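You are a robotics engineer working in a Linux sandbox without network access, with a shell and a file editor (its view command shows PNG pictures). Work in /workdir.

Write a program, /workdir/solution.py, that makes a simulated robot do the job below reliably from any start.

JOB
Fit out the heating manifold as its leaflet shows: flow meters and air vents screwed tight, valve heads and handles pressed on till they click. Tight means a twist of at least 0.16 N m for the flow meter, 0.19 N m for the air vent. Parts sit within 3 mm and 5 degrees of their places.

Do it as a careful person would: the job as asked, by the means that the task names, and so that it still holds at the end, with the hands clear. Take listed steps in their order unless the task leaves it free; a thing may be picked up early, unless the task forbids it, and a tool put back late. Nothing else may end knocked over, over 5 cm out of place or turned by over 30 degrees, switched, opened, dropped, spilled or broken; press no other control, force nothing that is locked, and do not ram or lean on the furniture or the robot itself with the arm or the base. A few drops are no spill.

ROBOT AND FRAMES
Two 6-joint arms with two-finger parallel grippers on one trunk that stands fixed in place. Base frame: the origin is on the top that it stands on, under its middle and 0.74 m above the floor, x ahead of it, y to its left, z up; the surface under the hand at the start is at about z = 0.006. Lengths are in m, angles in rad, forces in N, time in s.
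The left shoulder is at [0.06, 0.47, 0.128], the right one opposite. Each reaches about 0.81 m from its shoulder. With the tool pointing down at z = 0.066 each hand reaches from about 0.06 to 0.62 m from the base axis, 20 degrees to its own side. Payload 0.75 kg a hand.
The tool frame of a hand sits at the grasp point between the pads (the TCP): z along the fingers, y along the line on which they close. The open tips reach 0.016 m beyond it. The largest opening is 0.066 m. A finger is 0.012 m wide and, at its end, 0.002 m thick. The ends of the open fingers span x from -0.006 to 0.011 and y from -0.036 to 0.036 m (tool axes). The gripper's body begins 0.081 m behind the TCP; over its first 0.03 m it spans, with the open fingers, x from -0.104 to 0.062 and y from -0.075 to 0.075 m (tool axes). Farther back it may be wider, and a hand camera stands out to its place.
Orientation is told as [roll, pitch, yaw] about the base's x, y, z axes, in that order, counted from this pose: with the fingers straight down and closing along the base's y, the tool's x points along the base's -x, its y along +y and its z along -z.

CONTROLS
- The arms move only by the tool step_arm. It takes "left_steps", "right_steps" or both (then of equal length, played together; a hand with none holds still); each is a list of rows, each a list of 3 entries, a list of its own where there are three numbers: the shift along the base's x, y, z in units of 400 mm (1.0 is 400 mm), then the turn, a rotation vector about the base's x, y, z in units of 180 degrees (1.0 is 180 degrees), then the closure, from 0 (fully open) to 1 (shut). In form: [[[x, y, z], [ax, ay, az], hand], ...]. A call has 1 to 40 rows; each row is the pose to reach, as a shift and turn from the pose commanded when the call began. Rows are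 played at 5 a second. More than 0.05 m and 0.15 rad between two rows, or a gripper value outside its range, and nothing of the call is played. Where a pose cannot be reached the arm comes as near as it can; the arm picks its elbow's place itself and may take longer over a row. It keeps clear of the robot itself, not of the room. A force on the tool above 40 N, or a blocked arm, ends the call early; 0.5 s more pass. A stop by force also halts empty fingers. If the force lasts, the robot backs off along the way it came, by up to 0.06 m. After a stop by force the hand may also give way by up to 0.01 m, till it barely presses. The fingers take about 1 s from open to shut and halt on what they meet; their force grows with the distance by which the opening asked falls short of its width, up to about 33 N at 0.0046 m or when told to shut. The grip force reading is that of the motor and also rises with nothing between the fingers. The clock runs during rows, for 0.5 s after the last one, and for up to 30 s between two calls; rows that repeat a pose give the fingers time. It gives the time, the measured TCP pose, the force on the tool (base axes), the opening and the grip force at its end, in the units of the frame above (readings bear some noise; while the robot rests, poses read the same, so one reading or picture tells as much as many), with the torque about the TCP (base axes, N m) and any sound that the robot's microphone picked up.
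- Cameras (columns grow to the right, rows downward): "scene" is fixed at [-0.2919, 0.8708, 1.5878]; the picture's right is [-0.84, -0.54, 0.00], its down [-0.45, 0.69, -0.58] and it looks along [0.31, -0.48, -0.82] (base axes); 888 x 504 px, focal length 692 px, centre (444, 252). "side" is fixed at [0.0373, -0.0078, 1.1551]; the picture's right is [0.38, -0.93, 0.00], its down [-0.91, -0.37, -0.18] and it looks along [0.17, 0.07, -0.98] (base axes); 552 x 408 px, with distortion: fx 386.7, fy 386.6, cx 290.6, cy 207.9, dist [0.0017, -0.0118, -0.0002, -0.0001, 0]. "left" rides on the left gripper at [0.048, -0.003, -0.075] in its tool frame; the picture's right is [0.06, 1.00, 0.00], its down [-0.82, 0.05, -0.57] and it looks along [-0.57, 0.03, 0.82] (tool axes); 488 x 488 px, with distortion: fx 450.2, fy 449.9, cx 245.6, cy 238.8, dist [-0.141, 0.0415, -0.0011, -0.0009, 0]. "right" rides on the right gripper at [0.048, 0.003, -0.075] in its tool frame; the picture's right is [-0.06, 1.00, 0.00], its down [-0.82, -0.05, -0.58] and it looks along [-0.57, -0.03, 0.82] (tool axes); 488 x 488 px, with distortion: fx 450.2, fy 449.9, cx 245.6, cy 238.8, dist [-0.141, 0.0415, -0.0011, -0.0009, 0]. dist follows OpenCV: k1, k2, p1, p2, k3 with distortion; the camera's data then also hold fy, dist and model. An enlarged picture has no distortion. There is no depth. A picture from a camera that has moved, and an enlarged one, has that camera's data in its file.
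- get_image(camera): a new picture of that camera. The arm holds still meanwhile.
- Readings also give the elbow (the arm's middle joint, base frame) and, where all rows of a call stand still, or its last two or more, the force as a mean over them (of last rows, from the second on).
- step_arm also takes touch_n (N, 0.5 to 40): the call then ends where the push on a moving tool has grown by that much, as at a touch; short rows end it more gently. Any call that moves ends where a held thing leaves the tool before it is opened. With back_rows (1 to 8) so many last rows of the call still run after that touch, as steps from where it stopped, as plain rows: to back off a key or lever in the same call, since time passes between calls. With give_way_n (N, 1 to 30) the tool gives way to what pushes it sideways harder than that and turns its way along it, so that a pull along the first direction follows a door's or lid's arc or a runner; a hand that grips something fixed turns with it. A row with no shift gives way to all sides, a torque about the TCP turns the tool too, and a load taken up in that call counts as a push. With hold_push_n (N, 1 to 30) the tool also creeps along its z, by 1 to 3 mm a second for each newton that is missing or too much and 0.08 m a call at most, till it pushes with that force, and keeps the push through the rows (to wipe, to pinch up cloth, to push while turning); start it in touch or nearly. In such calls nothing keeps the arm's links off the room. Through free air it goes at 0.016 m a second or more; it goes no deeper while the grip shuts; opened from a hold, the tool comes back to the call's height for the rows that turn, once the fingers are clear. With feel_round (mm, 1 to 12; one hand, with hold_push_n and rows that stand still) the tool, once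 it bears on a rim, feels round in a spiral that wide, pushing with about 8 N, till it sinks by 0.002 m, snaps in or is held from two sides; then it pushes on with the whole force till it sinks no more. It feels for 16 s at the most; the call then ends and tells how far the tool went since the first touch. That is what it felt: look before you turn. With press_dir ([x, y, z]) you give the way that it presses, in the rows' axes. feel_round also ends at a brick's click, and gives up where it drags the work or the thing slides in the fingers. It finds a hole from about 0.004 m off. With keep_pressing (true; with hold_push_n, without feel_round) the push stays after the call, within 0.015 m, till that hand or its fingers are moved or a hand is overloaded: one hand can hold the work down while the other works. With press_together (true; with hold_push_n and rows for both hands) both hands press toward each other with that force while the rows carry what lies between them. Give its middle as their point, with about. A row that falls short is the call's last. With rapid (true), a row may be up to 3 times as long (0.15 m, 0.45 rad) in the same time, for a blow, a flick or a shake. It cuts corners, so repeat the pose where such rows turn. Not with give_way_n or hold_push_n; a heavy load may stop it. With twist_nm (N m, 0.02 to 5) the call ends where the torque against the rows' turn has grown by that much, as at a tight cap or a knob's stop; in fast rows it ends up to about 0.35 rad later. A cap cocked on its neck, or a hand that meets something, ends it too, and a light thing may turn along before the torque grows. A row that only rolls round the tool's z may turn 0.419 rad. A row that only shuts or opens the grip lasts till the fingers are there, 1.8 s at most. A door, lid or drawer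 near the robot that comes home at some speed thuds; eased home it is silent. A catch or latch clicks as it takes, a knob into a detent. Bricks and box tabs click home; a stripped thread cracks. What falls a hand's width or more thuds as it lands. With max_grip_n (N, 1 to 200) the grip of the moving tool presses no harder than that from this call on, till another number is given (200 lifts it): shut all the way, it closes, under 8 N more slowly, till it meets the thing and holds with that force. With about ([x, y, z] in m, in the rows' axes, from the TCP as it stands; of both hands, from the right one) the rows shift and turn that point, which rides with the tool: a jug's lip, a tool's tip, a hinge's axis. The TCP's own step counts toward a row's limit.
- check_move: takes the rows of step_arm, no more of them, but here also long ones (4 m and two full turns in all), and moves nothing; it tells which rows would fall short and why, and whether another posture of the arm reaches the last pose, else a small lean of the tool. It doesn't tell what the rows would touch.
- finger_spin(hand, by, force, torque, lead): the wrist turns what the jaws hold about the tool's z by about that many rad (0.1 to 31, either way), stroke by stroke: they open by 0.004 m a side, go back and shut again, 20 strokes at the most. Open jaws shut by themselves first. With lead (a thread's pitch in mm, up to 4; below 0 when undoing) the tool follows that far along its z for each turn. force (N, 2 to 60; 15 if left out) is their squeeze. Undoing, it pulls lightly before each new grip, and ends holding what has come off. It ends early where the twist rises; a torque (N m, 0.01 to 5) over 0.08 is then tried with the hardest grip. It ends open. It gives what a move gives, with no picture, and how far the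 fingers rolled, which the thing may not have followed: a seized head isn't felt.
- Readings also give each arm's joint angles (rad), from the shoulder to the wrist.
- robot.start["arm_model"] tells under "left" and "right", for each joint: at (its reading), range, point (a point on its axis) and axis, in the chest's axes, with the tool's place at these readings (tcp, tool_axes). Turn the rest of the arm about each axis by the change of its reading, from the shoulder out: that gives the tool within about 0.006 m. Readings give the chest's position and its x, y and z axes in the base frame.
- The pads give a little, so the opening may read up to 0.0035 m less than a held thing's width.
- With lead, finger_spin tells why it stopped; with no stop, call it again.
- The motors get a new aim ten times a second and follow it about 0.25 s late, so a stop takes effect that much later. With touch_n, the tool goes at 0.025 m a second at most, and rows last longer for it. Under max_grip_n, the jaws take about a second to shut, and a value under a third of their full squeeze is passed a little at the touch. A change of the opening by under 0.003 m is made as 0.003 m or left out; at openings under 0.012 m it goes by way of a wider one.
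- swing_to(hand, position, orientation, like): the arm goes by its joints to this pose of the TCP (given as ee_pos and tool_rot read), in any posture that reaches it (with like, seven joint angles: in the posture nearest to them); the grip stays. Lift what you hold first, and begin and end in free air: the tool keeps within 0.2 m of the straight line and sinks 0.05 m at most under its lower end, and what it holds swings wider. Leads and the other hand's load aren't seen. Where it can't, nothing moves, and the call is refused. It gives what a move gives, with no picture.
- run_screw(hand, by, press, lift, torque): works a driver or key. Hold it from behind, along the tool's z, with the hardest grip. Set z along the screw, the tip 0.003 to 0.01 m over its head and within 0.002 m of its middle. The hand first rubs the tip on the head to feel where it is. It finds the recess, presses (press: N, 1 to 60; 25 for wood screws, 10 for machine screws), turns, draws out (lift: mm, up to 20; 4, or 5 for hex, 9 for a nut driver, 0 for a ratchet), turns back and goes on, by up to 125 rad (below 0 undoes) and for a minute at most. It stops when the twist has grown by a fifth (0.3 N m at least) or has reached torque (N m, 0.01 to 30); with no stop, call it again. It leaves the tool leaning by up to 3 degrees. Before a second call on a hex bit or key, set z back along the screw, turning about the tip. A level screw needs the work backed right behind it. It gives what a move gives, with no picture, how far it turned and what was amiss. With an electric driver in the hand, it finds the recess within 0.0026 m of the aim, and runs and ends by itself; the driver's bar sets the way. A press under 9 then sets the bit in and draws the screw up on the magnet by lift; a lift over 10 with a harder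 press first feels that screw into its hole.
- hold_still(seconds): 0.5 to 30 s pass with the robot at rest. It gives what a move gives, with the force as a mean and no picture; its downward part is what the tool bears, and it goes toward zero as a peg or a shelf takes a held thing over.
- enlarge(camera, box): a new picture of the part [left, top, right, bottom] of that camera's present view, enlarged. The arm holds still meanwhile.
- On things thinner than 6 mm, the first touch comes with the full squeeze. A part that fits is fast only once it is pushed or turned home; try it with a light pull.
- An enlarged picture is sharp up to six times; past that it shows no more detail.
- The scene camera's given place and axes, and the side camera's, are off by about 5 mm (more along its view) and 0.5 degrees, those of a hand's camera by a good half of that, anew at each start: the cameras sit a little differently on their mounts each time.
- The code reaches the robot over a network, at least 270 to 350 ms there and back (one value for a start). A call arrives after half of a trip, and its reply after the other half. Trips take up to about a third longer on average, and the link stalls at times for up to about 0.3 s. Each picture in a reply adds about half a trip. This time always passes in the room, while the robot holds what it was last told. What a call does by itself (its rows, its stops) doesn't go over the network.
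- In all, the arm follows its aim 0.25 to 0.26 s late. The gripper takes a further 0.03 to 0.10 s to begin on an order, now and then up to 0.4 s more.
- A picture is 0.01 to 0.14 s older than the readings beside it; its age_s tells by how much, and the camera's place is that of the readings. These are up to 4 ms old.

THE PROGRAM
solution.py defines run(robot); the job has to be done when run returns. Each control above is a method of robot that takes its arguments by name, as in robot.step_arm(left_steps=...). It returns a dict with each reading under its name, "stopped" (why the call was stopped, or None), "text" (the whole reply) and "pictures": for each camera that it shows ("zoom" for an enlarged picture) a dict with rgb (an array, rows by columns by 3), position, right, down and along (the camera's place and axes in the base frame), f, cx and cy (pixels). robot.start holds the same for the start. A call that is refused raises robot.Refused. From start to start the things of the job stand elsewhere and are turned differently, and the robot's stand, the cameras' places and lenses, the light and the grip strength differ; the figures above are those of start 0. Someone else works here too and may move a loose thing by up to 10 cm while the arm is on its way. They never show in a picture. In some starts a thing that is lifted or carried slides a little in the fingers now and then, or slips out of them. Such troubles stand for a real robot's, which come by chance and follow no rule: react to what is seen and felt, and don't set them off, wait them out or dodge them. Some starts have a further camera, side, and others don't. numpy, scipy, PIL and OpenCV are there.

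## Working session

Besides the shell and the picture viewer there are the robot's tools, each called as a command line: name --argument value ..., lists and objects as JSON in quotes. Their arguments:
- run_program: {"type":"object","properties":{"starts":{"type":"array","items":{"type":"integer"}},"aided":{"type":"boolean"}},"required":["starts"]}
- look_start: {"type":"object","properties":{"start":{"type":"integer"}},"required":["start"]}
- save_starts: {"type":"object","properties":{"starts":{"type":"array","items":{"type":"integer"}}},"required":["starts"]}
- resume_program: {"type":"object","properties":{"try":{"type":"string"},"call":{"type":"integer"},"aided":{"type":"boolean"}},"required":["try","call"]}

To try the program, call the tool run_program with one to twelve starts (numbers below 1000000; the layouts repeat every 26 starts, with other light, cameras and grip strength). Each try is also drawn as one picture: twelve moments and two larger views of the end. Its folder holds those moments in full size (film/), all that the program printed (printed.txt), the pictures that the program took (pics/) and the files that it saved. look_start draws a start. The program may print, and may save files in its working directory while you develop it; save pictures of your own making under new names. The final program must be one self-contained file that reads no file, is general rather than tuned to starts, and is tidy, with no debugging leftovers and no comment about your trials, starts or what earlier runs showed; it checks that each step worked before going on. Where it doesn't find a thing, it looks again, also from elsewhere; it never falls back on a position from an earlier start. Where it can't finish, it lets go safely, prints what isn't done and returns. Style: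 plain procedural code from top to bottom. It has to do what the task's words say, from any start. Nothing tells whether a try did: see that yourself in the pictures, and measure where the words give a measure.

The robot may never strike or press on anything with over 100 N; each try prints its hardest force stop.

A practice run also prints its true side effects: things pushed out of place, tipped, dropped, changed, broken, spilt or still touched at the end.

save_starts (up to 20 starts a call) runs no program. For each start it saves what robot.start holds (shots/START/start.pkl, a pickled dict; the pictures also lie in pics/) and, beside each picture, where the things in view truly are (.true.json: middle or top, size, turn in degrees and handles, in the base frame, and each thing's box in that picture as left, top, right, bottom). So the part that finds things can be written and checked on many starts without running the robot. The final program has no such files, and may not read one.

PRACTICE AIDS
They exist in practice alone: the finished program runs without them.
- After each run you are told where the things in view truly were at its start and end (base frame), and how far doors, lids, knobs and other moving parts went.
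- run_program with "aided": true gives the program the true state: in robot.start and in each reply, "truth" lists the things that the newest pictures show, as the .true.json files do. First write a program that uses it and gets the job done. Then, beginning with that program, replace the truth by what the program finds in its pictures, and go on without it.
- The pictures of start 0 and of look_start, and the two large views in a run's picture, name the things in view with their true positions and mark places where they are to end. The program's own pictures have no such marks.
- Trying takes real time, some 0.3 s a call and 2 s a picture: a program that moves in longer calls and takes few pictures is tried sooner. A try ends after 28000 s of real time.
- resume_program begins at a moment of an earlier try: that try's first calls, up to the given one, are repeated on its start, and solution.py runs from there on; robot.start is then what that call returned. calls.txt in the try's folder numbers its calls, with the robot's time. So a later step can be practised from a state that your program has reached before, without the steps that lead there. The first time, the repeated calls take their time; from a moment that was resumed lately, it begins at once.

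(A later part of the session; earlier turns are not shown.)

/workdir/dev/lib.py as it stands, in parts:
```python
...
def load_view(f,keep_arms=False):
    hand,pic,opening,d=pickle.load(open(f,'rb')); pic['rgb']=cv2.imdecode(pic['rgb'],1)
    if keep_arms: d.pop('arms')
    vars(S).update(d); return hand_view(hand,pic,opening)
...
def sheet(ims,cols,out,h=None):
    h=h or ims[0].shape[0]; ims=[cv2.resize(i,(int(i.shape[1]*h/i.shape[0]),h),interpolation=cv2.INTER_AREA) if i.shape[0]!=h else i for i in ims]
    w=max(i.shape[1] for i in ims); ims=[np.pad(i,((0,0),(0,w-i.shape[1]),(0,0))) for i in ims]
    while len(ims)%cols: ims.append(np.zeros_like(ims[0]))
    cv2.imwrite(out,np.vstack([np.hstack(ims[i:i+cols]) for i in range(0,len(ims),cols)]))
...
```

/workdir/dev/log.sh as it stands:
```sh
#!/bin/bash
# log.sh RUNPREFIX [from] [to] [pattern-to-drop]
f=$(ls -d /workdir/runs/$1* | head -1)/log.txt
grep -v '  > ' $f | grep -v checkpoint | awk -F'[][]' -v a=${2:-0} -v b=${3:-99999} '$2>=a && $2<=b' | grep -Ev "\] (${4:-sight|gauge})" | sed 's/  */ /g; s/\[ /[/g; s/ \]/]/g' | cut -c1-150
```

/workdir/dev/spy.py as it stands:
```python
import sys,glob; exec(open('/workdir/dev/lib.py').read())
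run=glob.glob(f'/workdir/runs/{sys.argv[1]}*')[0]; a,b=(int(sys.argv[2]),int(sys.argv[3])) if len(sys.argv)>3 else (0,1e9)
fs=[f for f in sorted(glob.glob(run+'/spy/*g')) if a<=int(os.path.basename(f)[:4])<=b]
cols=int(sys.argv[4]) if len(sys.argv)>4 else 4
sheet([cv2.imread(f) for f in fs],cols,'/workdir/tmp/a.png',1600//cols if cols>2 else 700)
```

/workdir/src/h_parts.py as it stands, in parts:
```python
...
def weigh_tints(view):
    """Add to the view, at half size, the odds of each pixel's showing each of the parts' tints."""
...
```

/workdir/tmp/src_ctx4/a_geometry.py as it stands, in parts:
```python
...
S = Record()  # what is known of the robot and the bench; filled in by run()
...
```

resume_program --try "031_start27" --call 627

```text
start 27: the program crashed; ended at 1427 s after 87 calls; force stops 0; side effects: none; picture: runs/033_start27/film.png
truly, at the start (base frame, m): flow meter middle [0.177, -0.243, 0.013], turned -125.0 degrees; flow meter middle [0.212, 0.035, 0.013], turned 89.0 degrees; flow meter middle [0.096, 0.04, 0.013], turned -123.0 degrees; flow meter middle [0.314, -0.262, 0.013], turned -125.0 degrees; air vent middle [0.384, -0.09, 0.016], turned -72.0 degrees; air vent middle [0.479, 0.039, 0.017], turned 170.0 degrees; valve head middle [0.156, 0.14, 0.02], turned 83.0 degrees; valve head middle [0.47, 0.206, 0.02], turned -44.0 degrees; valve head middle [0.179, 0.361, 0.02], turned -1.0 degrees; valve head middle [0.338, 0.351, 0.02], turned 167.0 degrees; valve handle middle [0.076, 0.333, 0.008], turned 93.0 degrees; valve handle middle [0.341, 0.421, 0.008], turned 146.0 degrees; manifold leaflet middle [0.614, 0.105, 0.133], turned -90.0 degrees; consumer unit cover middle [0.355, -0.43, 0.013],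 turned -90.0 degrees
truly, at the end (base frame, m): flow meter middle [0.39, 0.12, 0.123], turned -6.0 degrees; flow meter middle [0.39, 0.07, 0.123], turned 59.0 degrees; flow meter middle [0.39, 0.17, 0.123], turned 105.0 degrees; flow meter middle [0.39, 0.02, 0.123], turned -95.0 degrees; air vent middle [0.39, -0.04, 0.132], turned 144.0 degrees; air vent middle [0.3, -0.04, 0.098], turned 110.0 degrees; valve head middle [0.3, 0.121, 0.107], turned -74.0 degrees; valve head middle [0.303, 0.362, 0.02], turned 150.0 degrees; valve head middle [0.179, 0.361, 0.02], turned -1.0 degrees; valve head middle [0.3, 0.17, 0.107], turned 100.0 degrees; valve handle middle [0.076, 0.333, 0.008], turned 93.0 degrees; valve handle middle [0.341, 0.421, 0.008], turned 146.0 degrees; cable grommet middle [0.21, -0.54, 0.023], turned -90.0 degrees; cable grommet middle [0.21, -0.6, 0.023], turned -90.0 degrees; cable grommet middle [0.21, -0.48, 0.023], turned -90.0 degrees; consumer unit cover middle [0.355, -0.43, 0.013], turned -90.0 degrees
Traceback (most recent call last):
  File "solution.py", line 1825, in run
    stage()
    ~~~~~^^
  File "solution.py", line 1810, in fit_out
    if not fit_all(kind):
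           ~~~~~~~^^^^^^
  File "solution.py", line 1796, in fit_all
    find_missing()
    ~~~~~~~~~~~~^^
  File "solution.py", line 1734, in find_missing
    options = [(hand, *option) for hand in HANDS for option in zip(*stations_for(hand, target, (0.26, 0.32)))]
                                                                    ~~~~~~~~~~~~^^^^^^^^^^^^^^^^^^^^^^^^^^^^
  File "solution.py", line 1116, in stations_for
    joints = joints[clearance(hand, joints, OPEN, obstacles()) > margin]
                    ~~~~~~~~~^^^^^^^^^^^^^^^^^^^^^^^^^^^^^^^^^
  File "solution.py", line 694, in clearance
    groups = np.array_split(np.argsort(centres[0] @ (centres[0, -8] - centres[0, 0])), 8)
                                       ~~~~~~~^^^
IndexError: index 0 is out of bounds for axis 0 with size 0
```

```bash
cd /workdir; dev/log.sh 033; python3 dev/spy.py 033 690 720 4
```

```text
[631] on seat 0.65 423 [-0.2 -0.2 2.6] [0.6 -0.2 0.]
[636] top [-1.7 1.5 5.]
[637] pressed 8 [-1.8 1.5 4.6] [1.1, -0.5, 9.5] []
[638] pressed 14 [-1.7 1.4 4.4] [0.8, -1.9, 13.7] []
[639] pressed 19 [-1.7 1.9 3.1] [-1.6, 0.7, 17.1] []
[640] pressed 24 [-1.6 1.9 -0.5] [2.1, -1.0, 18.5] ['snap']
[642] SEAT valve head fast
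[642] choose valve head [-188. 45. 21.] [-0.1 -0.99 0.02] right 0.04 [0.785 0. -0. 0.008] pick 1.21 seat 1.98 total 3.19 57
[647] close 0.53 283 1.4 24.6 [0.1 0.7 0.1] [0.1 -0. -0.6]
[649] at grasp [0.2 1.8 0.3]
[653] in hand 0.54 511 d [0.3 0.1 0.4] [-0.3 1.3 0.3] at [-188.3 45. 70.8] [-7. -56.9]
[656] in hand 0.55 511 d [-0. 0. 0.2] [-0.1 0. 0.1] at [-47.5 27.2 154.3] [-0.3 0.5]
[656] to seat [-0.045 0.025] 1.98 [1.07 0.61 1.25 0.55 0.68 -0.85]
[659] in hand 0.54 511 d [0. 0. -0.1] [0. -0. -0.] at [-45.5 25.9 132.7] [-0.1 0.1]
[660] above [-0.4 0.7 16.8]
[662] touch [-0.1 0.8 6.5]
[664] in hand 0.6 512 d [0.1 -0. -0.4] [-0.3 0.4 0.3] at [-45. 25.5 118.1] [-0.5 0.6]
[666] felt [-0. 2.1 1.3]
[668] in hand 0.62 429 d [-0.1 -0. 0.3] [-0.1 4.8 0.] at [-45. 27.3 112.6] [-0.6 4.7]
[668] rests [-0. 2.3 1.1]
[675] on seat 0.68 426 [-0.2 2.2 3.1] [-4.5 -1. -0.]
[680] top [0.9 -0.7 5.]
[681] pressed 8 [1. -0.6 4.7] [0.2, -0.4, 7.3] []
[682] pressed 14 [1.2 -0.1 4.3] [-0.2, 0.8, 13.1] []
[683] pressed 19 [1.4 -0.5 3.5] [0.2, -1.5, 17.5] []
[684] pressed 24 [0.9 -0.4 2.8] [-0.7, -0.2, 21.6] []
[685] pressed 28 [0.8 -1.6 0.] [0.5, -1.9, 23.6] ['snap']
[687] SEAT valve head fast
[687] choose valve head [125. 111. 21.] [-0.71 0.7 -0.01] left 0.04 [1.702 0. 0.002 0.004] pick 1.69 seat -9 total 2.3 19
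[691] close 0.83 224 1.62 24.6 [0.8 -0.5 -0.] [-0.9 -1. 0.5]
[697] at grasp [1.3 -1.7 -3.6]
[701] in hand 0.65 451 d [-1. -0. 0.2] [-0. -1.9 -0.4] at [125.4 111.4 74.1] [-41.3 39.7]
[702] lay by [-45. 270. 20.] [0.5 0.87 0.] 5.82
[704] in hand 0.7 451 d [-0.1 -0. 0.] [-0. 0. -0.] at [-44.4 270. 66.6] [28.2 49.9]
[708] laid [3.5 -2.1 0.4]
[710] choose valve head [-41. 268. 20.] [0.51 0.86 0.] left 0.04 [0.524 1. 0.003 0.002] pick 1.87 seat 1.99 total 3.85 39
[714] close 0.69 276 -0.96 15.6 [-0.1 -2.4 0.1] [-0.3 0.2 1.3]
```

```bash
cd /workdir; cat > tmp/h5.py <<'E'
exec(open('/workdir/dev/lib.py').read())
v=load_view('/workdir/runs/033_start27/views/0714.pkl'); weigh_tints(v)
print([np.round(np.exp(b)) for b in S.arms['left'].bench_tints][-12:], v.rgb[100,260], v.rgb[60,260],v.rgb[300,260])
ims=[cv2.imread(f) for f in sorted(glob.glob('/workdir/runs/033*/spy/*g'))[-4:]]
sheet(ims,4,'/workdir/tmp/a.png',400)
E
python3 tmp/h5.py
```

```text
[array([94., 87., 80.], dtype=float32), array([105.,  99.,  90.], dtype=float32), array([105.,  99.,  90.], dtype=float32), array([105.,  99.,  89.], dtype=float32), array([105.,  99.,  89.], dtype=float32), array([116., 109.,  98.], dtype=float32), array([116., 109.,  98.], dtype=float32), array([99., 94., 87.], dtype=float32), array([99., 94., 87.], dtype=float32), array([119., 112., 102.], dtype=float32), array([119., 112., 102.], dtype=float32), array([103.,  97.,  91.], dtype=float32)] [10 13 25] [50 62 93] [76 57 40]
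```

View /workdir/tmp/a.png

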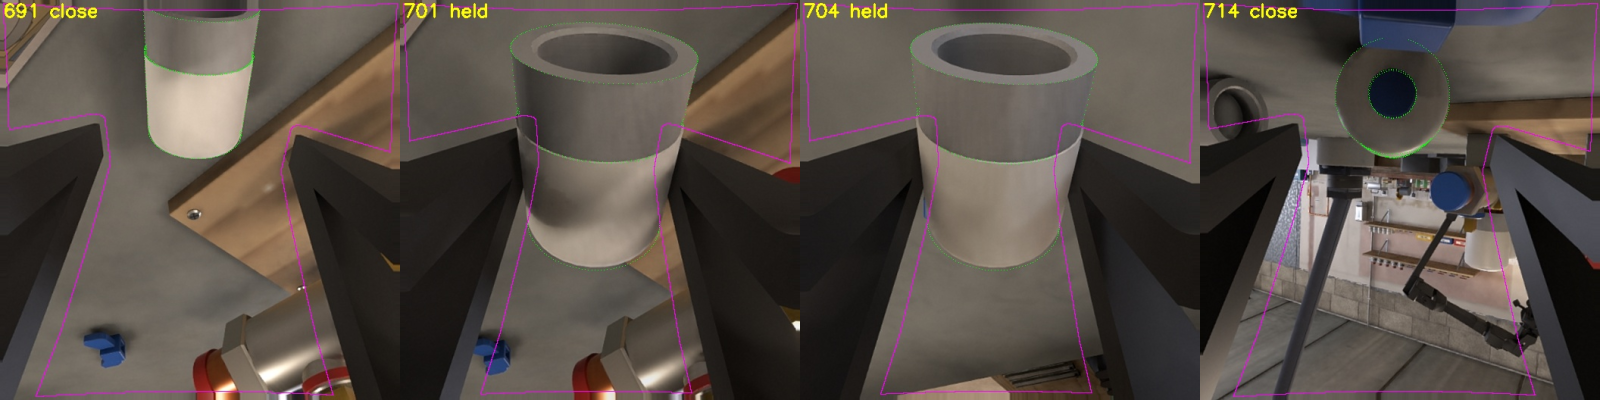

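```bash
cd /workdir && wc -l src/*.py && cat src/a_geometry.py src/b_models.py src/c_arms.py
```

```text
  184 src/a_geometry.py
   62 src/b_models.py
  109 src/c_arms.py
  182 src/d_vision.py
  101 src/e_motion.py
  130 src/f_plan.py
  104 src/g_calib.py
  166 src/h_parts.py
  116 src/i_survey.py
  224 src/j_grips.py
  135 src/k_hold.py
  213 src/l_fasten.py
  106 src/m_run.py
   49 src/x_dev.py
 1881 total
"""Fit out the heating manifold: flow meters, air vents, valve heads, handles.

All places are reckoned in the manifold's frame (origin under the middle of its
ports, x away from the robot, y along the pipes toward the ball valves, z up).
"""
from itertools import product
from types import SimpleNamespace as Record

import cv2
import numpy as np
from scipy.optimize import least_squares
from scipy.spatial.transform import Rotation

HANDS = ("left", "right")
X, Y, Z = np.eye(3)
S = Record()  # what is known of the robot and the bench; filled in by run()


# ---------------------------------------------------------------- frames

def turn(vector):
    return Rotation.from_rotvec(vector).as_matrix()


def turn_of(matrix):
    return Rotation.from_matrix(matrix[..., :3, :3]).as_rotvec()


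def frame(rot=np.eye(3), pos=(0, 0, 0)):
    pose = np.zeros(np.shape(rot)[:-2] + (4, 4))
    pose[..., :3, :3], pose[..., :3, 3], pose[..., 3, 3] = rot, pos, 1
    return pose


def shift(vector):
    return frame(pos=vector)


def spin(vector, about=np.zeros(3)):
    rot = turn(vector)
    return frame(rot, about - rot @ about)


def carry(pose, points):
    return points @ pose[:3, :3].T + pose[:3, 3]


def length(vectors):
    return np.linalg.norm(vectors, axis=-1)


def unit(vectors):
    return vectors / (length(vectors)[..., None] + 1e-12)


def angle_between(a, b):
    return np.arctan2(length(np.cross(a, b)), np.dot(a, b))


def axis_frame(axis, pos):
    """A frame with its z along axis and its x level."""
    z = unit(np.asarray(axis, float))
    x = unit(np.cross(Z, z)) if abs(z[2]) < 0.999 else unit(np.cross(Y, z))
    return frame(np.column_stack([x, np.cross(z, x), z]), pos)


invert = np.linalg.inv


# ---------------------------------------------------------------- solids

def prism(corners, half, pose, colour=None, sharp=True):
    """A convex polygon (counter-clockwise) drawn out along z. Sharp: its edges show."""
    corners = np.array(corners, float)
    normals = unit(np.roll(corners, -1, 0) - corners)[:, ::-1] * [1, -1]
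    return Record(pose=pose, half=half, radius=length(corners).max(), corners=corners, normals=normals,
                  offsets=(normals * corners).sum(1), colour=colour, sharp=sharp)


def box(x, y, z, colour=None, sharp=True):
    a, b = (x[1] - x[0]) / 2, (y[1] - y[0]) / 2
    return prism([(a, b), (-a, b), (-a, -b), (a, -b)], (z[1] - z[0]) / 2,
                 shift(np.mean([x, y, z], 1)), colour, sharp)


def rod(a, b, radius, colour=None, sharp=True):
    """A cylinder from a to b; with a equal to b, the rim of an upright hole."""
    a, b = np.array(a, float), np.array(b, float)
    return Record(pose=axis_frame(b - a if length(b - a) else Z, (a + b) / 2), half=length(b - a) / 2,
                  radius=radius, corners=None, colour=colour, sharp=sharp)


def lathe(*sections):
    return [rod(low * Z, high * Z, *rest) for low, high, *rest in sections]


def placed(solids, pose):
    return [Record(**{**vars(s), "pose": pose @ s.pose}) for s in solids]


def corners_of(solid):
    around = np.arange(16) * np.pi / 8
    flat = solid.radius * np.column_stack([np.cos(around), np.sin(around)]) if solid.corners is None else solid.corners
    return carry(solid.pose, np.column_stack([np.repeat(flat, 2, 0), np.tile([-solid.half, solid.half], len(flat))]))


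def surface_of(solids, step=0.002):
    """Points all over the solids' sides and ends."""
    points = []
    for solid in solids:
        low, high = corners_of(solid).reshape(-1, 2, 3).swapaxes(0, 1)
        ring = np.vstack([np.linspace(a, b, 1 + int(length(b - a) / step), False) for a, b in zip(low, np.roll(low, -1, 0))])
        rise = np.linspace(0, 1, 2 + int(2 * solid.half / step))[:, None, None] * (high[0] - low[0])
        inner = np.vstack([low.mean(0) + scale * (ring[::2] - low.mean(0)) for scale in (0.4, 0.7)])
        points += [(ring + rise).reshape(-1, 3), (inner + rise[[0, -1]]).reshape(-1, 3)]
    return np.vstack(points)


def distance_to(solid, points):
    local = (points - solid.pose[:3, 3]) @ solid.pose[:3, :3]
    if solid.corners is None:
        side = np.hypot(local[..., 0], local[..., 1]) - solid.radius
    else:
        side = (local[..., :2] @ solid.normals.T - solid.offsets).max(-1)
    end = np.abs(local[..., 2]) - solid.half
    return np.hypot(np.maximum(side, 0), np.maximum(end, 0)) + np.minimum(np.maximum(side, end), 0)


def ray_entry(solid, eye, rays, shrink=0.0):
    """How far along each ray (in units of its length) the solid is entered; inf if it is missed."""
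    o, d = (eye - solid.pose[:3, 3]) @ solid.pose[:3, :3], rays @ solid.pose[:3, :3] + 1e-12
    ends = (np.array([[-1], [1]]) * (solid.half - shrink) - o[2]) / d[:, 2]
    near, far = ends.min(0), ends.max(0)
    if solid.corners is None:
        a, b = d[:, 0] ** 2 + d[:, 1] ** 2, d[:, :2] @ o[:2]
        root = np.sqrt(np.maximum(b * b - a * (o[:2] @ o[:2] - (solid.radius - shrink) ** 2), 0))
        near, far = np.maximum(near, (-b - root) / a), np.minimum(far, (-b + root) / a)
    else:
        rate = solid.normals @ d[:, :2].T
        cut = (solid.offsets - shrink - solid.normals @ o[:2])[:, None] / rate
        near = np.maximum(near, np.where(rate < 0, cut, -np.inf).max(0))
        far = np.minimum(far, np.where(rate > 0, cut, np.inf).min(0))
    return np.where((near < far) & (far > 0), near, np.inf)


def hidden(solids, eye, points):
    """Which of the points the solids cover, seen from eye."""
    covered, rays = np.zeros(len(points), bool), points - eye
    solids = [s for s in solids if s.half > 0.0006]
    if not solids or not len(points):
        return covered
    centres = np.array([s.pose[:3, 3] for s in solids]) - eye
    aside = (centres ** 2).sum(1) - ((unit(rays) @ centres.T) ** 2).max(0)
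    for solid, squared in zip(solids, aside):
        if squared < solid.radius ** 2 + solid.half ** 2:
            covered |= ray_entry(solid, eye, rays, 0.0005) < 1
    return covered


def outline(solids, eye, step):
    """Points along the edges and contours of solids as seen from eye, with their tangents."""
    points, tangents = [], []
    for solid in (s for s in solids if s.sharp):
        ends = (-solid.half, solid.half) if solid.half else (0,)
        flat, runs, lines = solid.corners, [], []
        if flat is None:
            count = max(int(9 * solid.radius / step), 10)
            around = np.arange(count) * 2 * np.pi / count
            ring = np.column_stack([np.cos(around), np.sin(around), 0 * around])
            runs = [(ring * solid.radius + z * Z, ring[:, [1, 0, 2]] * [-1, 1, 0]) for z in ends]
            e = (eye - solid.pose[:3, 3]) @ solid.pose[:3, :3]
            graze = np.arctan2(e[1], e[0]) + np.array([-1, 1]) * np.arccos(solid.radius / max(length(e[:2]), solid.radius))
            flat = solid.radius * np.column_stack([np.cos(graze), np.sin(graze)])
        else:
            lines = [((*a, z), (*b, z)) for a, b in zip(flat, np.roll(flat, -1, 0)) for z in ends]
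        for a, b in np.array(lines + [((*p, -solid.half), (*p, solid.half)) for p in flat]):
            count = round(length(b - a) / step)
            along = (np.arange(count)[:, None] + 0.5) / max(count, 1)
            runs.append((a + along * (b - a), np.tile(unit(b - a), (count, 1))))
        points.append(carry(solid.pose, np.vstack([p for p, _ in runs])))
        tangents.append(np.vstack([t for _, t in runs]) @ solid.pose[:3, :3].T)
    return np.vstack(points), np.vstack(tangents)


# ---------------------------------------------------------------- the manifold and its parts

FLOW, RETURN = np.array([0.045, 0, 0.108]), np.array([-0.045, 0, 0.074])  # middle of each bar's top
PORTS_Y, VENT_Y, STEM_Y = (-0.075, -0.025, 0.025, 0.075), -0.135, 0.1354
BOARD_TOP, RACK_TOP = 0.012, 0.028
METER_HOLES = [np.array([x, y, RACK_TOP]) for x in (-0.08, -0.02) for y in (-0.235, -0.295)]
VENT_HOLES = [np.array([0.042, y, RACK_TOP]) for y in (-0.235, -0.295)]


def manifold_solids():
    solids = [box((-0.075, 0.075), (-0.165, 0.175), (0, BOARD_TOP), "wood"),
              box((-0.108, 0.07), (-0.323, -0.207), (0, RACK_TOP), "wood")]
    solids += [rod(p, p, 0.0097) for p in METER_HOLES] + [rod(p, p, 0.0067) for p in VENT_HOLES]
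    for top, colour in ((FLOW, "red"), (RETURN, "blue")):
        across = (-0.0169, 0.0169)
        bar = [box(across, (-0.155, 0.1075), (-0.033, 0), "brass"),
               box((-0.0170, -0.0169), (0.044, 0.0985), (-0.025, -0.0087), colour),
               box(across, (0.094, 0.106), (BOARD_TOP - top[2], -0.033)),
               box(across, (-0.111, -0.099), (BOARD_TOP - top[2], -0.033)),
               rod(VENT_Y * Y, VENT_Y * Y, 0.008),
               box((-0.0035, 0.0035), (STEM_Y - 0.005, STEM_Y + 0.005), (0.005, 0.015)),
               rod((0, STEM_Y, 0.001), (0, STEM_Y, 0.005), 0.01),
               rod((0, 0.1075, -0.0165), (0, 0.165, -0.0165), 0.0175, None, False),
               rod((0, 0.165, -0.0165), (0, 0.181, -0.0165), 0.011, None, False),
               rod((0, 0.181, -0.0165), (0, 0.188, -0.0165), 0.0124, colour)]
        bar += [rod((0, y, -0.051), (0, y, -0.033), 0.01, colour, False) for y in PORTS_Y]
        solids += placed(bar, shift(top))
    spigot = lathe((0, 0.0055, 0.016, None, False), (0.0055, 0.0163, 0.014), (0.0163, 0.0205, 0.0018))
    for y in PORTS_Y:
        solids += [rod(FLOW + y * Y, FLOW + y * Y, 0.0095)] + placed(spigot, shift(RETURN + y * Y))
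    return solids


def handle_solids(colour):
    wing = [(0.0093, -0.0088), (0.0246, -0.0056), (0.0281, -0.0015), (0.0276, 0.0113), (0.0224, 0.013), (0.0093, 0.0037)]
    wings = [prism(wing, 0.003, spin(a * Z) @ spin(np.pi / 2 * X), colour) for a in (0, np.pi)]
    return [box((-0.0093, 0.0093), (-0.0078, 0.0078), (-0.013, 0.004), colour), rod(0.004 * Z, 0.0052 * Z, 0.0036, "grey")] + wings


MANIFOLD = manifold_solids()
SHAPES = {
    "flow meter": lathe((-0.039, -0.0235, 0.004, "dark"), (-0.0235, -0.015, 0.0088, "brass"),
                        (-0.015, -0.0115, 0.0128, "brass"), (-0.0115, 0.0055, 0.0133, "red"),
                        (0.0055, 0.039, 0.007, "clear")),
    "air vent": lathe((-0.033, -0.024, 0.0068, "brass"), (-0.024, -0.0175, 0.0095, "brass", False),
                      (-0.0175, -0.015, 0.014, "brass", False), (-0.015, 0.0173, 0.016, "brass"),
                      (0.0173, 0.0238, 0.017, "brass"), (0.0238, 0.0251, 0.0158, "brass"), (0.0251, 0.033, 0.0044, "dark")),
    "valve head": lathe((-0.0275, -0.0115, 0.0195, "grey"), (-0.0115, 0.0225, 0.020, "white"),
                        (0.0225, 0.0258, 0.0175, "white", False), (0.0258, 0.0275, 0.008, "blue")),
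    "red handle": handle_solids("red"),
    "blue handle": handle_solids("blue"),
}
# Where the middle of each part sits when it is home, in the leaflet's order.
HOMES = {
    "flow meter": [shift(FLOW + y * Y + 0.015 * Z) for y in PORTS_Y],
    "air vent": [shift(top + VENT_Y * Y + 0.024 * Z) for top in (FLOW, RETURN)],
    "valve head": [shift(RETURN + y * Y + 0.0335 * Z) for y in PORTS_Y],
    "red handle": [shift(FLOW + STEM_Y * Y + 0.019 * Z) @ spin(np.pi / 2 * Z)],
    "blue handle": [shift(RETURN + STEM_Y * Y + 0.019 * Z) @ spin(np.pi / 2 * Z)],
}


# ---------------------------------------------------------------- the arms

SIDE = {"left": -1.0, "right": 1.0}
UPPER_ARM, UPPER_BEND, FOREARM, HAND = np.hypot(0.3, 0.05955), np.arctan2(0.05955, 0.3), 0.3, 0.1997
JOINT_LOW = np.array([-1.0, -1.3, 0.34, -2.95, -1.75, -2.95])
JOINT_HIGH = np.array([1.31, 1.17, 2.65, 2.95, 2.12, 2.95])
JOINT_ROOM = np.array([0.06, 0.08, 0.36, 0.25, 0.12, 0.25])  # how far from these it is best to keep
FRICTION = np.array([4.7, 11.7, 7.5, 1.5, 1.5, 6.0]) * 1e-3  # by how much each joint trails its aim
STIFFNESS = np.array([230, 230, 230, 60, 60, 6])  # N m / rad
DOWN = np.diag([-1.0, 1, -1])
OPEN = 0.066
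# A finger's cross-sections in the tool frame: z, x from, x to, inner face, outer face (from its pad).
FINGER = np.array([(0.016, -0.004, 0.0095, 0, 0.002), (0.0, -0.009, 0.013, 0.0, 0.009),
                   (-0.03, -0.0205, 0.0195, 0.002, 0.022), (-0.053, -0.028, 0.028, 0.005, 0.028),
                   (-0.075, -0.028, 0.028, 0.006, 0.028)])
# Balls (x, y, z, radius) that cover the gripper's body, cameras and wrist.
PALM = np.array([(x, y, -0.09, 0.015) for x in (-0.008, 0.019) for y in np.linspace(-0.063, 0.063, 7)]
                + [(x, y, z, 0.018) for x, z in ((-0.065, -0.128), (-0.098, -0.113)) for y in (-0.012, 0.012)]
                + [(0.052, 0, -0.083, 0.016), (-0.008, 0, -0.118, 0.036), (-0.003, 0, -0.16, 0.033), (0, 0, -0.2, 0.04)])


def about(axis, angles):
    """Rotation matrices about one coordinate axis."""
    i, j = (axis + 1) % 3, (axis + 2) % 3
    rot = np.zeros(np.shape(angles) + (3, 3))
    rot[..., axis, axis], rot[..., i, i], rot[..., j, j] = 1, np.cos(angles), np.cos(angles)
    rot[..., j, i], rot[..., i, j] = np.sin(angles), -np.sin(angles)
    return rot


def shoulder(hand):
    return np.array([0.06, -0.47 * SIDE[hand], 0.128])


def linkage(hand, joints):
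    """Tool pose and elbow in the robot's own frame, for one or many sets of joint angles."""
    q, side = np.moveaxis(joints, -1, 0), SIDE[hand]
    heading = about(2, side * q[0])
    elbow = shoulder(hand) + (heading @ about(1, q[1] + UPPER_BEND))[..., 2] * UPPER_ARM
    forearm = heading @ about(1, q[1] + q[2])
    rot = forearm @ about(2, side * q[3]) @ about(1, q[4]) @ about(2, side * q[5])
    return frame(rot, elbow + forearm[..., 2] * FOREARM + rot[..., 2] * HAND), elbow


def solve_linkage(hand, poses, bend):
    """Joint angles for poses in the robot's own frame, the wrist bent down (+1) or up (-1)."""
    rot, side = poses[..., :3, :3], SIDE[hand]
    wrist = poses[..., :3, 3] - rot[..., 2] * HAND - shoulder(hand)
    heading = np.arctan2(wrist[..., 1], wrist[..., 0])
    fold = np.arccos(np.clip((length(wrist) ** 2 - UPPER_ARM ** 2 - FOREARM ** 2) / (2 * UPPER_ARM * FOREARM), -1, 1))
    lean = (np.arctan2(length(wrist[..., :2]), wrist[..., 2])
            - np.arctan2(FOREARM * np.sin(fold), UPPER_ARM + FOREARM * np.cos(fold)))
    n = np.swapaxes(about(2, heading) @ about(1, lean + fold), -1, -2) @ rot
    return np.stack([side * heading, lean - UPPER_BEND, fold + UPPER_BEND,
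                     side * np.arctan2(bend * n[..., 1, 2], bend * n[..., 0, 2]),
                     bend * np.arccos(np.clip(n[..., 2, 2], -1, 1)),
                     side * np.arctan2(bend * n[..., 2, 1], -bend * n[..., 2, 0])], -1)


def tool_at(hand, joints):
    """Where the tool truly is when the joints read like this."""
    arm = S.arms[hand]
    return arm.base @ linkage(hand, joints + arm.offsets)[0]


def joints_for(hand, poses, bend=1):
    arm = S.arms[hand]
    return solve_linkage(hand, invert(arm.base) @ poses, bend) - arm.offsets


def reachable(joints):
    """Within the joints' ranges, and neither elbow nor wrist straight."""
    return ((joints > JOINT_LOW) & (joints < JOINT_HIGH)).all(-1) & (np.abs(joints[..., 4]) > 0.28)


def read_pose(hand, reply):
    return frame(Rotation.from_euler("xyz", reply[hand + "_tool_rot"]).as_matrix() @ DOWN, reply[hand + "_ee_pos"])


def bend_now(hand):
    return 1 if S.last[hand + "_joint angles"][5] > 0 else -1


def joints_now(hand):
    return solve_linkage(hand, read_pose(hand, S.last), bend_now(hand))


def grip_width(hand):
    return S.last[hand + "_grip_width"]


def tool_now(hand):
    return tool_at(hand, joints_now(hand))


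def sag(hand, joints):
    """By how much gravity leaves the joints past their aim."""
    pose = linkage(hand, joints)[0]
    reach = length((pose[..., :3, 3] - 0.11 * pose[..., :3, 2] - shoulder(hand))[..., :2])
    return 0.04 * reach[..., None] * np.eye(6)[1] + 0.010 * np.eye(6)[2]


def finger_points(opening, count=11):
    z = np.linspace(FINGER[0, 0], FINGER[-1, 0], count)
    x0, x1, inner, outer = (np.interp(-z, -FINGER[:, 0], FINGER[:, k]) for k in range(1, 5))
    return np.array([np.column_stack([x0 + t * (x1 - x0), side * (opening / 2 + face), z])
                     for side in (-1, 1) for t in (0, 0.5, 1) for face in (inner, outer)]).reshape(2, -1, 3)
```

```bash
cd /workdir && cat src/d_vision.py src/e_motion.py
```

```text
# ---------------------------------------------------------------- pictures

def camera_pose(picture):
    return frame(np.column_stack([picture["right"], picture["down"], picture["along"]]), picture["position"])


def project(view, points):
    local = (points - view.pose[:3, 3]) @ view.pose[:3, :3]
    return local[..., :2] / np.maximum(local[..., 2:], 1e-3) * view.f + view.centre


def rays_through(view, pixels):
    return np.insert((pixels - view.centre) / view.f, 2, 1, -1) @ view.pose[:3, :3].T


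def drop_onto(view, pixels, height):
    """The points at this height that the pixels show."""
    rays, eye = rays_through(view, pixels), view.pose[:3, 3]
    return eye + rays * (height - eye[2]) / np.minimum(rays[..., 2:], -1e-3)


def paint(view, clouds, grow=0):
    """A mask of the picture that the convex hulls of these point clouds cover."""
    mask = np.zeros(view.free.shape, np.uint8)
    for cloud in clouds:
        depth = (cloud - view.pose[:3, 3]) @ view.pose[:3, 2] - 0.012
        front, back = cloud[depth > 0], cloud[depth <= 0]
        part = (depth[depth > 0, None] / (depth[depth > 0, None] - depth[depth <= 0]))[..., None]
        cloud = np.vstack([front, (front[:, None] + part * (back - front[:, None])).reshape(-1, 3)])
        if len(cloud):
            cv2.fillConvexPoly(mask, cv2.convexHull(project(view, cloud).round().astype(np.int32)), 1)
    return cv2.dilate(mask, cv2.getStructuringElement(cv2.MORPH_ELLIPSE, (2 * grow + 1,) * 2)) > 0


def make_view(picture, pose):
    """A picture freed of its distortion, with the place of its camera."""
    rgb, f, margin = picture["rgb"], picture["f"], 20 * ("dist" in picture)
    centre = np.array([picture["cx"], picture["cy"]]) - 0.5
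    lens = np.array([[f, 0, centre[0]], [0, picture.get("fy", f), centre[1]], [0, 0, 1]])
    centre = centre + margin
    size = np.array(rgb.shape[1::-1])
    u, v = cv2.initUndistortRectifyMap(lens, np.array(picture.get("dist", np.zeros(5))), None,
                                       np.array([[f, 0, centre[0]], [0, f, centre[1]], [0, 0, 1]]),
                                       tuple(size + 2 * margin), cv2.CV_32FC1)
    rgb = cv2.remap(rgb, u, v, cv2.INTER_CUBIC, borderMode=cv2.BORDER_REPLICATE)
    return Record(rgb=rgb, tone=cv2.GaussianBlur(np.sqrt(rgb.astype(np.float32) / 255 + 0.02), (0, 0), 0.8),
                  f=f, centre=centre, pose=pose, free=(u > 2) & (v > 2) & (u < size[0] - 3) & (v < size[1] - 3))


def hand_view(hand, picture, opening):
    arm, joints = S.arms[hand], joints_now(hand)
    tool = tool_at(hand, joints)
    view = make_view(picture, tool @ arm.mount)
    view.hand, view.joints, view.tool, view.whole = hand, joints, tool, view.free
    fingers = [carry(tool, finger) for finger in finger_points(opening)]
    view.free = view.whole & ~paint(view, fingers, int(arm.doubt * view.f / 0.1))
    return view


def is_free(view, pixels):
    size = np.array(view.free.shape[::-1])
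    u, v = np.moveaxis(np.clip(pixels.round(), 0, size - 1).astype(int), -1, 0)
    return view.free[v, u]


def seen_outline(view, solids, blockers, step):
    """The visible points of the solids' outline, their pixels and their normals in the picture."""
    eye = view.pose[:3, 3]
    points, tangents = outline(solids, eye, step)
    pixels = project(view, points)
    keep = is_free(view, pixels) & (points[:, 2] > 0.0005)
    keep[keep] = ~hidden(solids + blockers, eye, points[keep])
    along = unit(project(view, points + 1e-4 * tangents) - pixels)
    return points[keep], pixels[keep], along[keep, ::-1] * [-1, 1]


def sample(image, pixels):
    return cv2.remap(image, pixels.astype(np.float32), None, cv2.INTER_LINEAR, borderMode=cv2.BORDER_REPLICATE)


def nearest_edges(view, pixels, normals, reach):
    """For each pixel, how far along its normal the likeliest edge lies, and whether there is one."""
    t = np.arange(-reach - 1, reach + 1.01, 0.5)
    across = pixels[:, None] + t[:, None] * normals[:, None]
    tone = sum(sample(view.tone, across + a * normals[:, None, ::-1] * [1, -1]) for a in (-1.5, 0, 1.5)) / 3
    slope = length(tone[:, 2:] - tone[:, :-2])
    before, here, after = slope[:, :-2], slope[:, 1:-1], slope[:, 2:]
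    merit = ((here >= after) & (here > before)) * np.sqrt(here) * np.exp(-0.85 * (t[2:-2] / reach) ** 2)
    best = (np.arange(len(pixels)), merit.argmax(1))
    before, here, after = before[best], here[best], after[best]
    offset = t[2:-2][best[1]] + 0.25 * (before - after) / np.minimum(before - 2 * here + after, -1e-6)
    return offset, (here > 0.02) & (merit[best] > 0)


def nudged(pose, change, axes):
    return frame(turn(axes @ change[3:]) @ pose[:3, :3], pose[:3, 3] + axes @ change[:3])


def fit_outline(views, solids, start, doubt, reaches, step, blockers=(), axes=np.eye(3)):
    """Pull the solids' pose onto the edges in the views.

    doubt: by how much start may be off, in shifts along and turns about the axes.
    Gives the pose, the share of the outline that lies on edges, its length, and how sure the fit is.
    """
    change, prior = np.zeros(6), np.diag(np.array(doubt, float) ** -2)
    fit = Record(pose=start, share=0.0, count=0, sureness=prior)
    for reach in reaches:
        rows, offsets, found = [], [], []
        for view in views:
            points, pixels, normals = seen_outline(view, placed(solids, fit.pose), list(blockers), step)
            if len(points):
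                depth = (points - view.pose[:3, 3]) @ view.pose[:3, 2]
                pull = np.column_stack([normals * view.f, -(normals * (pixels - view.centre)).sum(1)])
                pull = pull @ view.pose[:3, :3].T / depth[:, None]
                rows.append(np.hstack([pull @ axes, np.cross(points - fit.pose[:3, 3], pull) @ axes]))
                offset, good = nearest_edges(view, pixels, normals, reach)
                offsets.append(offset)
                found.append(good)
        if sum(map(len, rows)) < 10:
            return Record(pose=start, share=0.0, count=0, sureness=prior)
        rows, offsets, found = np.vstack(rows), np.hstack(offsets), np.hstack(found)
        scale, move = max(reach / 4, 0.5), np.zeros(6)
        for _ in range(8):
            weight = found / (1 + ((rows @ move - offsets) / scale) ** 2) ** 2 / (3 * scale) ** 2
            sureness = rows.T @ (rows * weight[:, None]) + prior
            move = np.linalg.solve(sureness, rows.T @ (weight * offsets) - prior @ change)
        change += move
        fit = Record(pose=nudged(start, change, axes), count=len(rows), sureness=sureness,
                     share=np.mean(found & (np.abs(rows @ move - offsets) < 2 * scale)))
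    return fit


def edge_maps(view, shrink):
    """How much each pixel of the shrunk picture looks like an edge, for eight directions."""
    tone = cv2.resize(view.tone, None, fx=1 / shrink, fy=1 / shrink, interpolation=cv2.INTER_AREA)
    gx, gy = cv2.Sobel(tone, cv2.CV_32F, 1, 0) / 8, cv2.Sobel(tone, cv2.CV_32F, 0, 1) / 8
    xx, xy, yy = (gx * gx).sum(2), (gx * gy).sum(2), (gy * gy).sum(2)
    strength, direction = 1 - 0.02 / (np.sqrt(xx + yy) + 0.02), np.arctan2(2 * xy, xx - yy) / 2
    free = cv2.resize(view.free.astype(np.float32), tone.shape[1::-1], interpolation=cv2.INTER_AREA) > 0.99
    maps = [cv2.dilate(strength * np.cos(direction - i * np.pi / 8) ** 16, np.ones((3, 3))) for i in range(8)]
    return np.array([(cv2.GaussianBlur(m, (0, 0), 0.8) - cv2.blur(m, (15, 15))) * free for m in maps])


def direction_bins(normals):
    return np.round(np.arctan2(normals[:, 1], normals[:, 0]) / np.pi * 8).astype(int) % 8


def likely_poses(view, solids, poses, shifts, blockers, count):
    """Of the poses, each moved by each of the shifts, some unlike ones whose outline lies best on edges."""
    maps, scores = edge_maps(view, 2), np.zeros((len(poses), len(shifts)))
    for score, pose in zip(scores, poses):
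        points, _, normals = seen_outline(view, placed(solids, pose), blockers, 0.002)
        u, v = np.moveaxis(np.clip(project(view, points + shifts[:, None]) / 2 + 0.25, 0, len(maps[0]) - 1).astype(int), -1, 0)
        score += maps[direction_bins(normals), v, u].sum(1) / (len(points) + 30) ** 0.7
    chosen = []
    for _ in range(count):
        i, j = np.unravel_index(scores.argmax(), scores.shape)
        chosen.append(shift(shifts[j]) @ poses[i])
        alike = length(turn_of(poses @ invert(poses[i]))) < 0.1
        scores[np.ix_(alike, length(shifts - shifts[j]) < 0.0025)] = -np.inf
    return chosen


def slide_outline(view, solids, poses, span, step, blockers=(), shrink=2):
    """Slide the outline for each pose over the picture by up to span (rad); gives scores and the best poses."""
    n = int(span * view.f / shrink)
    maps, results = np.pad(edge_maps(view, shrink), ((0, 0), (n + 1, n + 1), (n + 1, n + 1))), []
    for pose in poses:
        _, pixels, normals = seen_outline(view, placed(solids, pose), list(blockers), step)
        if len(pixels) < 10:
            continue
        bins = direction_bins(normals)
        weights = (np.bincount(bins, minlength=8) + 10.0) ** -0.5
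        score = np.zeros((2 * n + 1, 2 * n + 1), np.float32)
        for (u, v), i in zip(np.round((pixels + 0.5) / shrink + 0.5).astype(int), bins):
            score += weights[i] * maps[i, v:v + 2 * n + 1, u:u + 2 * n + 1]
        v, u = np.unravel_index(score.argmax(), score.shape)
        old, new = unit(rays_through(view, pixels.mean(0) + np.array([[0, 0], [u - n, v - n]]) * shrink))
        results.append((score.max(), spin(np.cross(old, new), view.pose[:3, 3]) @ pose))
    return sorted(results, key=lambda r: -r[0])


# ---------------------------------------------------------------- moving

def call(name, **arguments):
    reply = getattr(S.robot, name)(**arguments)
    if "left_ee_pos" in reply:
        S.last = reply
    if reply.get("heard"):
        S.heard.append(str(reply["heard"]))
    return reply


def look(hand):
    """A view from the hand's camera, taken once the arm has come to rest."""
    call("hold_still", seconds=0.5)
    return hand_view(hand, call("get_image", camera=hand)["pictures"][hand], grip_width(hand))


def swing(hand, joints):
    arm = S.arms[hand]
    arm.aim = linkage(hand, joints - sag(hand, joints) + arm.trim)[0]
    call("swing_to", hand=hand, position=arm.aim[:3, 3].tolist(), like=np.insert(joints, 2, 0).tolist(),
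         orientation=Rotation.from_matrix(arm.aim[:3, :3] @ DOWN).as_euler("xyz").tolist())


def relax(hand):
    """Aim the arm at where it is. After a stop or a push the robot does not tell its aim."""
    try:
        swing(hand, joints_now(hand))
    except S.robot.Refused:
        note('relax refused')
        S.arms[hand].trim = np.zeros(6)


def play(hand, aims, **options):
    """Send poses in the robot's own frame as rows; gives the reply."""
    arm = S.arms[hand]
    for first in range(0, len(aims), 40):
        batch = aims[first:first + 40]
        rows = [[((aim[:3, 3] - arm.aim[:3, 3]) / 0.4).tolist(),
                 (turn_of(aim[:3, :3] @ arm.aim[:3, :3].T) / np.pi).tolist(), arm.closure] for aim in batch]
        reply = call("step_arm", **{hand + "_steps": rows}, **options)
        arm.aim = batch[-1]
        if reply["stopped"] or "hold_push_n" in options or "out of reach" in reply["text"]:
            relax(hand)
            break
    return reply


def follow(hand, path, stride=0.04, **options):
    """Move along a path of joint readings, allowing for sag and friction."""
    arm, path = S.arms[hand], np.array(path)
    travel = path[-1] - path[max(len(path) - 2, 0)]
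    arm.way = np.where(np.abs(travel) > 0.002, np.sign(travel), arm.way)
    aims = np.vstack([solve_linkage(hand, arm.aim, bend_now(hand)),
                      path[1:] - sag(hand, path[1:]) + arm.trim + 0.6 * FRICTION * arm.way])
    fine = linkage(hand, np.vstack([np.linspace(a, b, 2 + int(np.abs(b - a).max() / 0.004))[1:]
                                    for a, b in zip(aims, aims[1:])]))[0]
    fine = np.concatenate([arm.aim[None], fine])
    cost = np.cumsum(np.maximum(length(np.diff(fine[:, :3, 3], axis=0)) / stride,
                                length(turn_of(fine[1:] @ invert(fine[:-1]))) / 0.135))
    count = int(cost[-1] + 1 + min(cost[-1], 3))
    pace = np.minimum(np.arange(count, 0, -1) / 4, 1) ** 1.5
    rows = np.append(np.searchsorted(cost, cost[-1] * np.cumsum(pace)[:-1] / pace.sum()), len(cost) - 1)
    return play(hand, list(fine[1:][rows]), **options)


def straight(start, end, step=0.008):
    """Poses along a straight line, both ends included."""
    rotation = turn_of(end[:3, :3] @ start[:3, :3].T)
    t = np.linspace(0, 1, 2 + int(max(length(end[:3, 3] - start[:3, 3]), 0.15 * length(rotation)) / step))[:, None]
    return frame(turn(t * rotation) @ start[:3, :3], start[:3, 3] + t * (end[:3, 3] - start[:3, 3]))


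def glide(hand, goal, stride=0.02, **options):
    return follow(hand, joints_for(hand, straight(tool_now(hand), goal), bend_now(hand)), stride, **options)


def settle(hand, goal, within=0.0012, tries=6, tip=np.zeros(3)):
    """Correct the aim till the tool's point tip is where goal puts it; gives the miss that is left."""
    arm, wanted = S.arms[hand], joints_for(hand, goal, bend_now(hand))
    for left in range(tries, -1, -1):
        pose = tool_now(hand)
        miss = max(length((carry(pose, tip) - carry(goal, tip)) * [1, 1, 0.5]), 0.06 * length(turn_of(invert(goal) @ pose)))
        if miss < within or not left:
            return miss
        error = np.clip(wanted - joints_now(hand), -0.03, 0.03)
        arm.trim = np.clip(arm.trim + 0.8 * error, -0.04, 0.04)
        follow(hand, [wanted - error, wanted])


def set_opening(hand, opening, **options):
    arm = S.arms[hand]
    arm.closure = float(np.clip(1 - opening / OPEN, 0, 1))
    return play(hand, [arm.aim], **options)


def pointing(pos, heading=0.0, tilt=0.0):
    """The tool at pos, its fingers tilted from straight down toward heading, its camera behind them."""
    return frame(turn(heading * Z) @ turn(-tilt * Y) @ DOWN, pos)
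```

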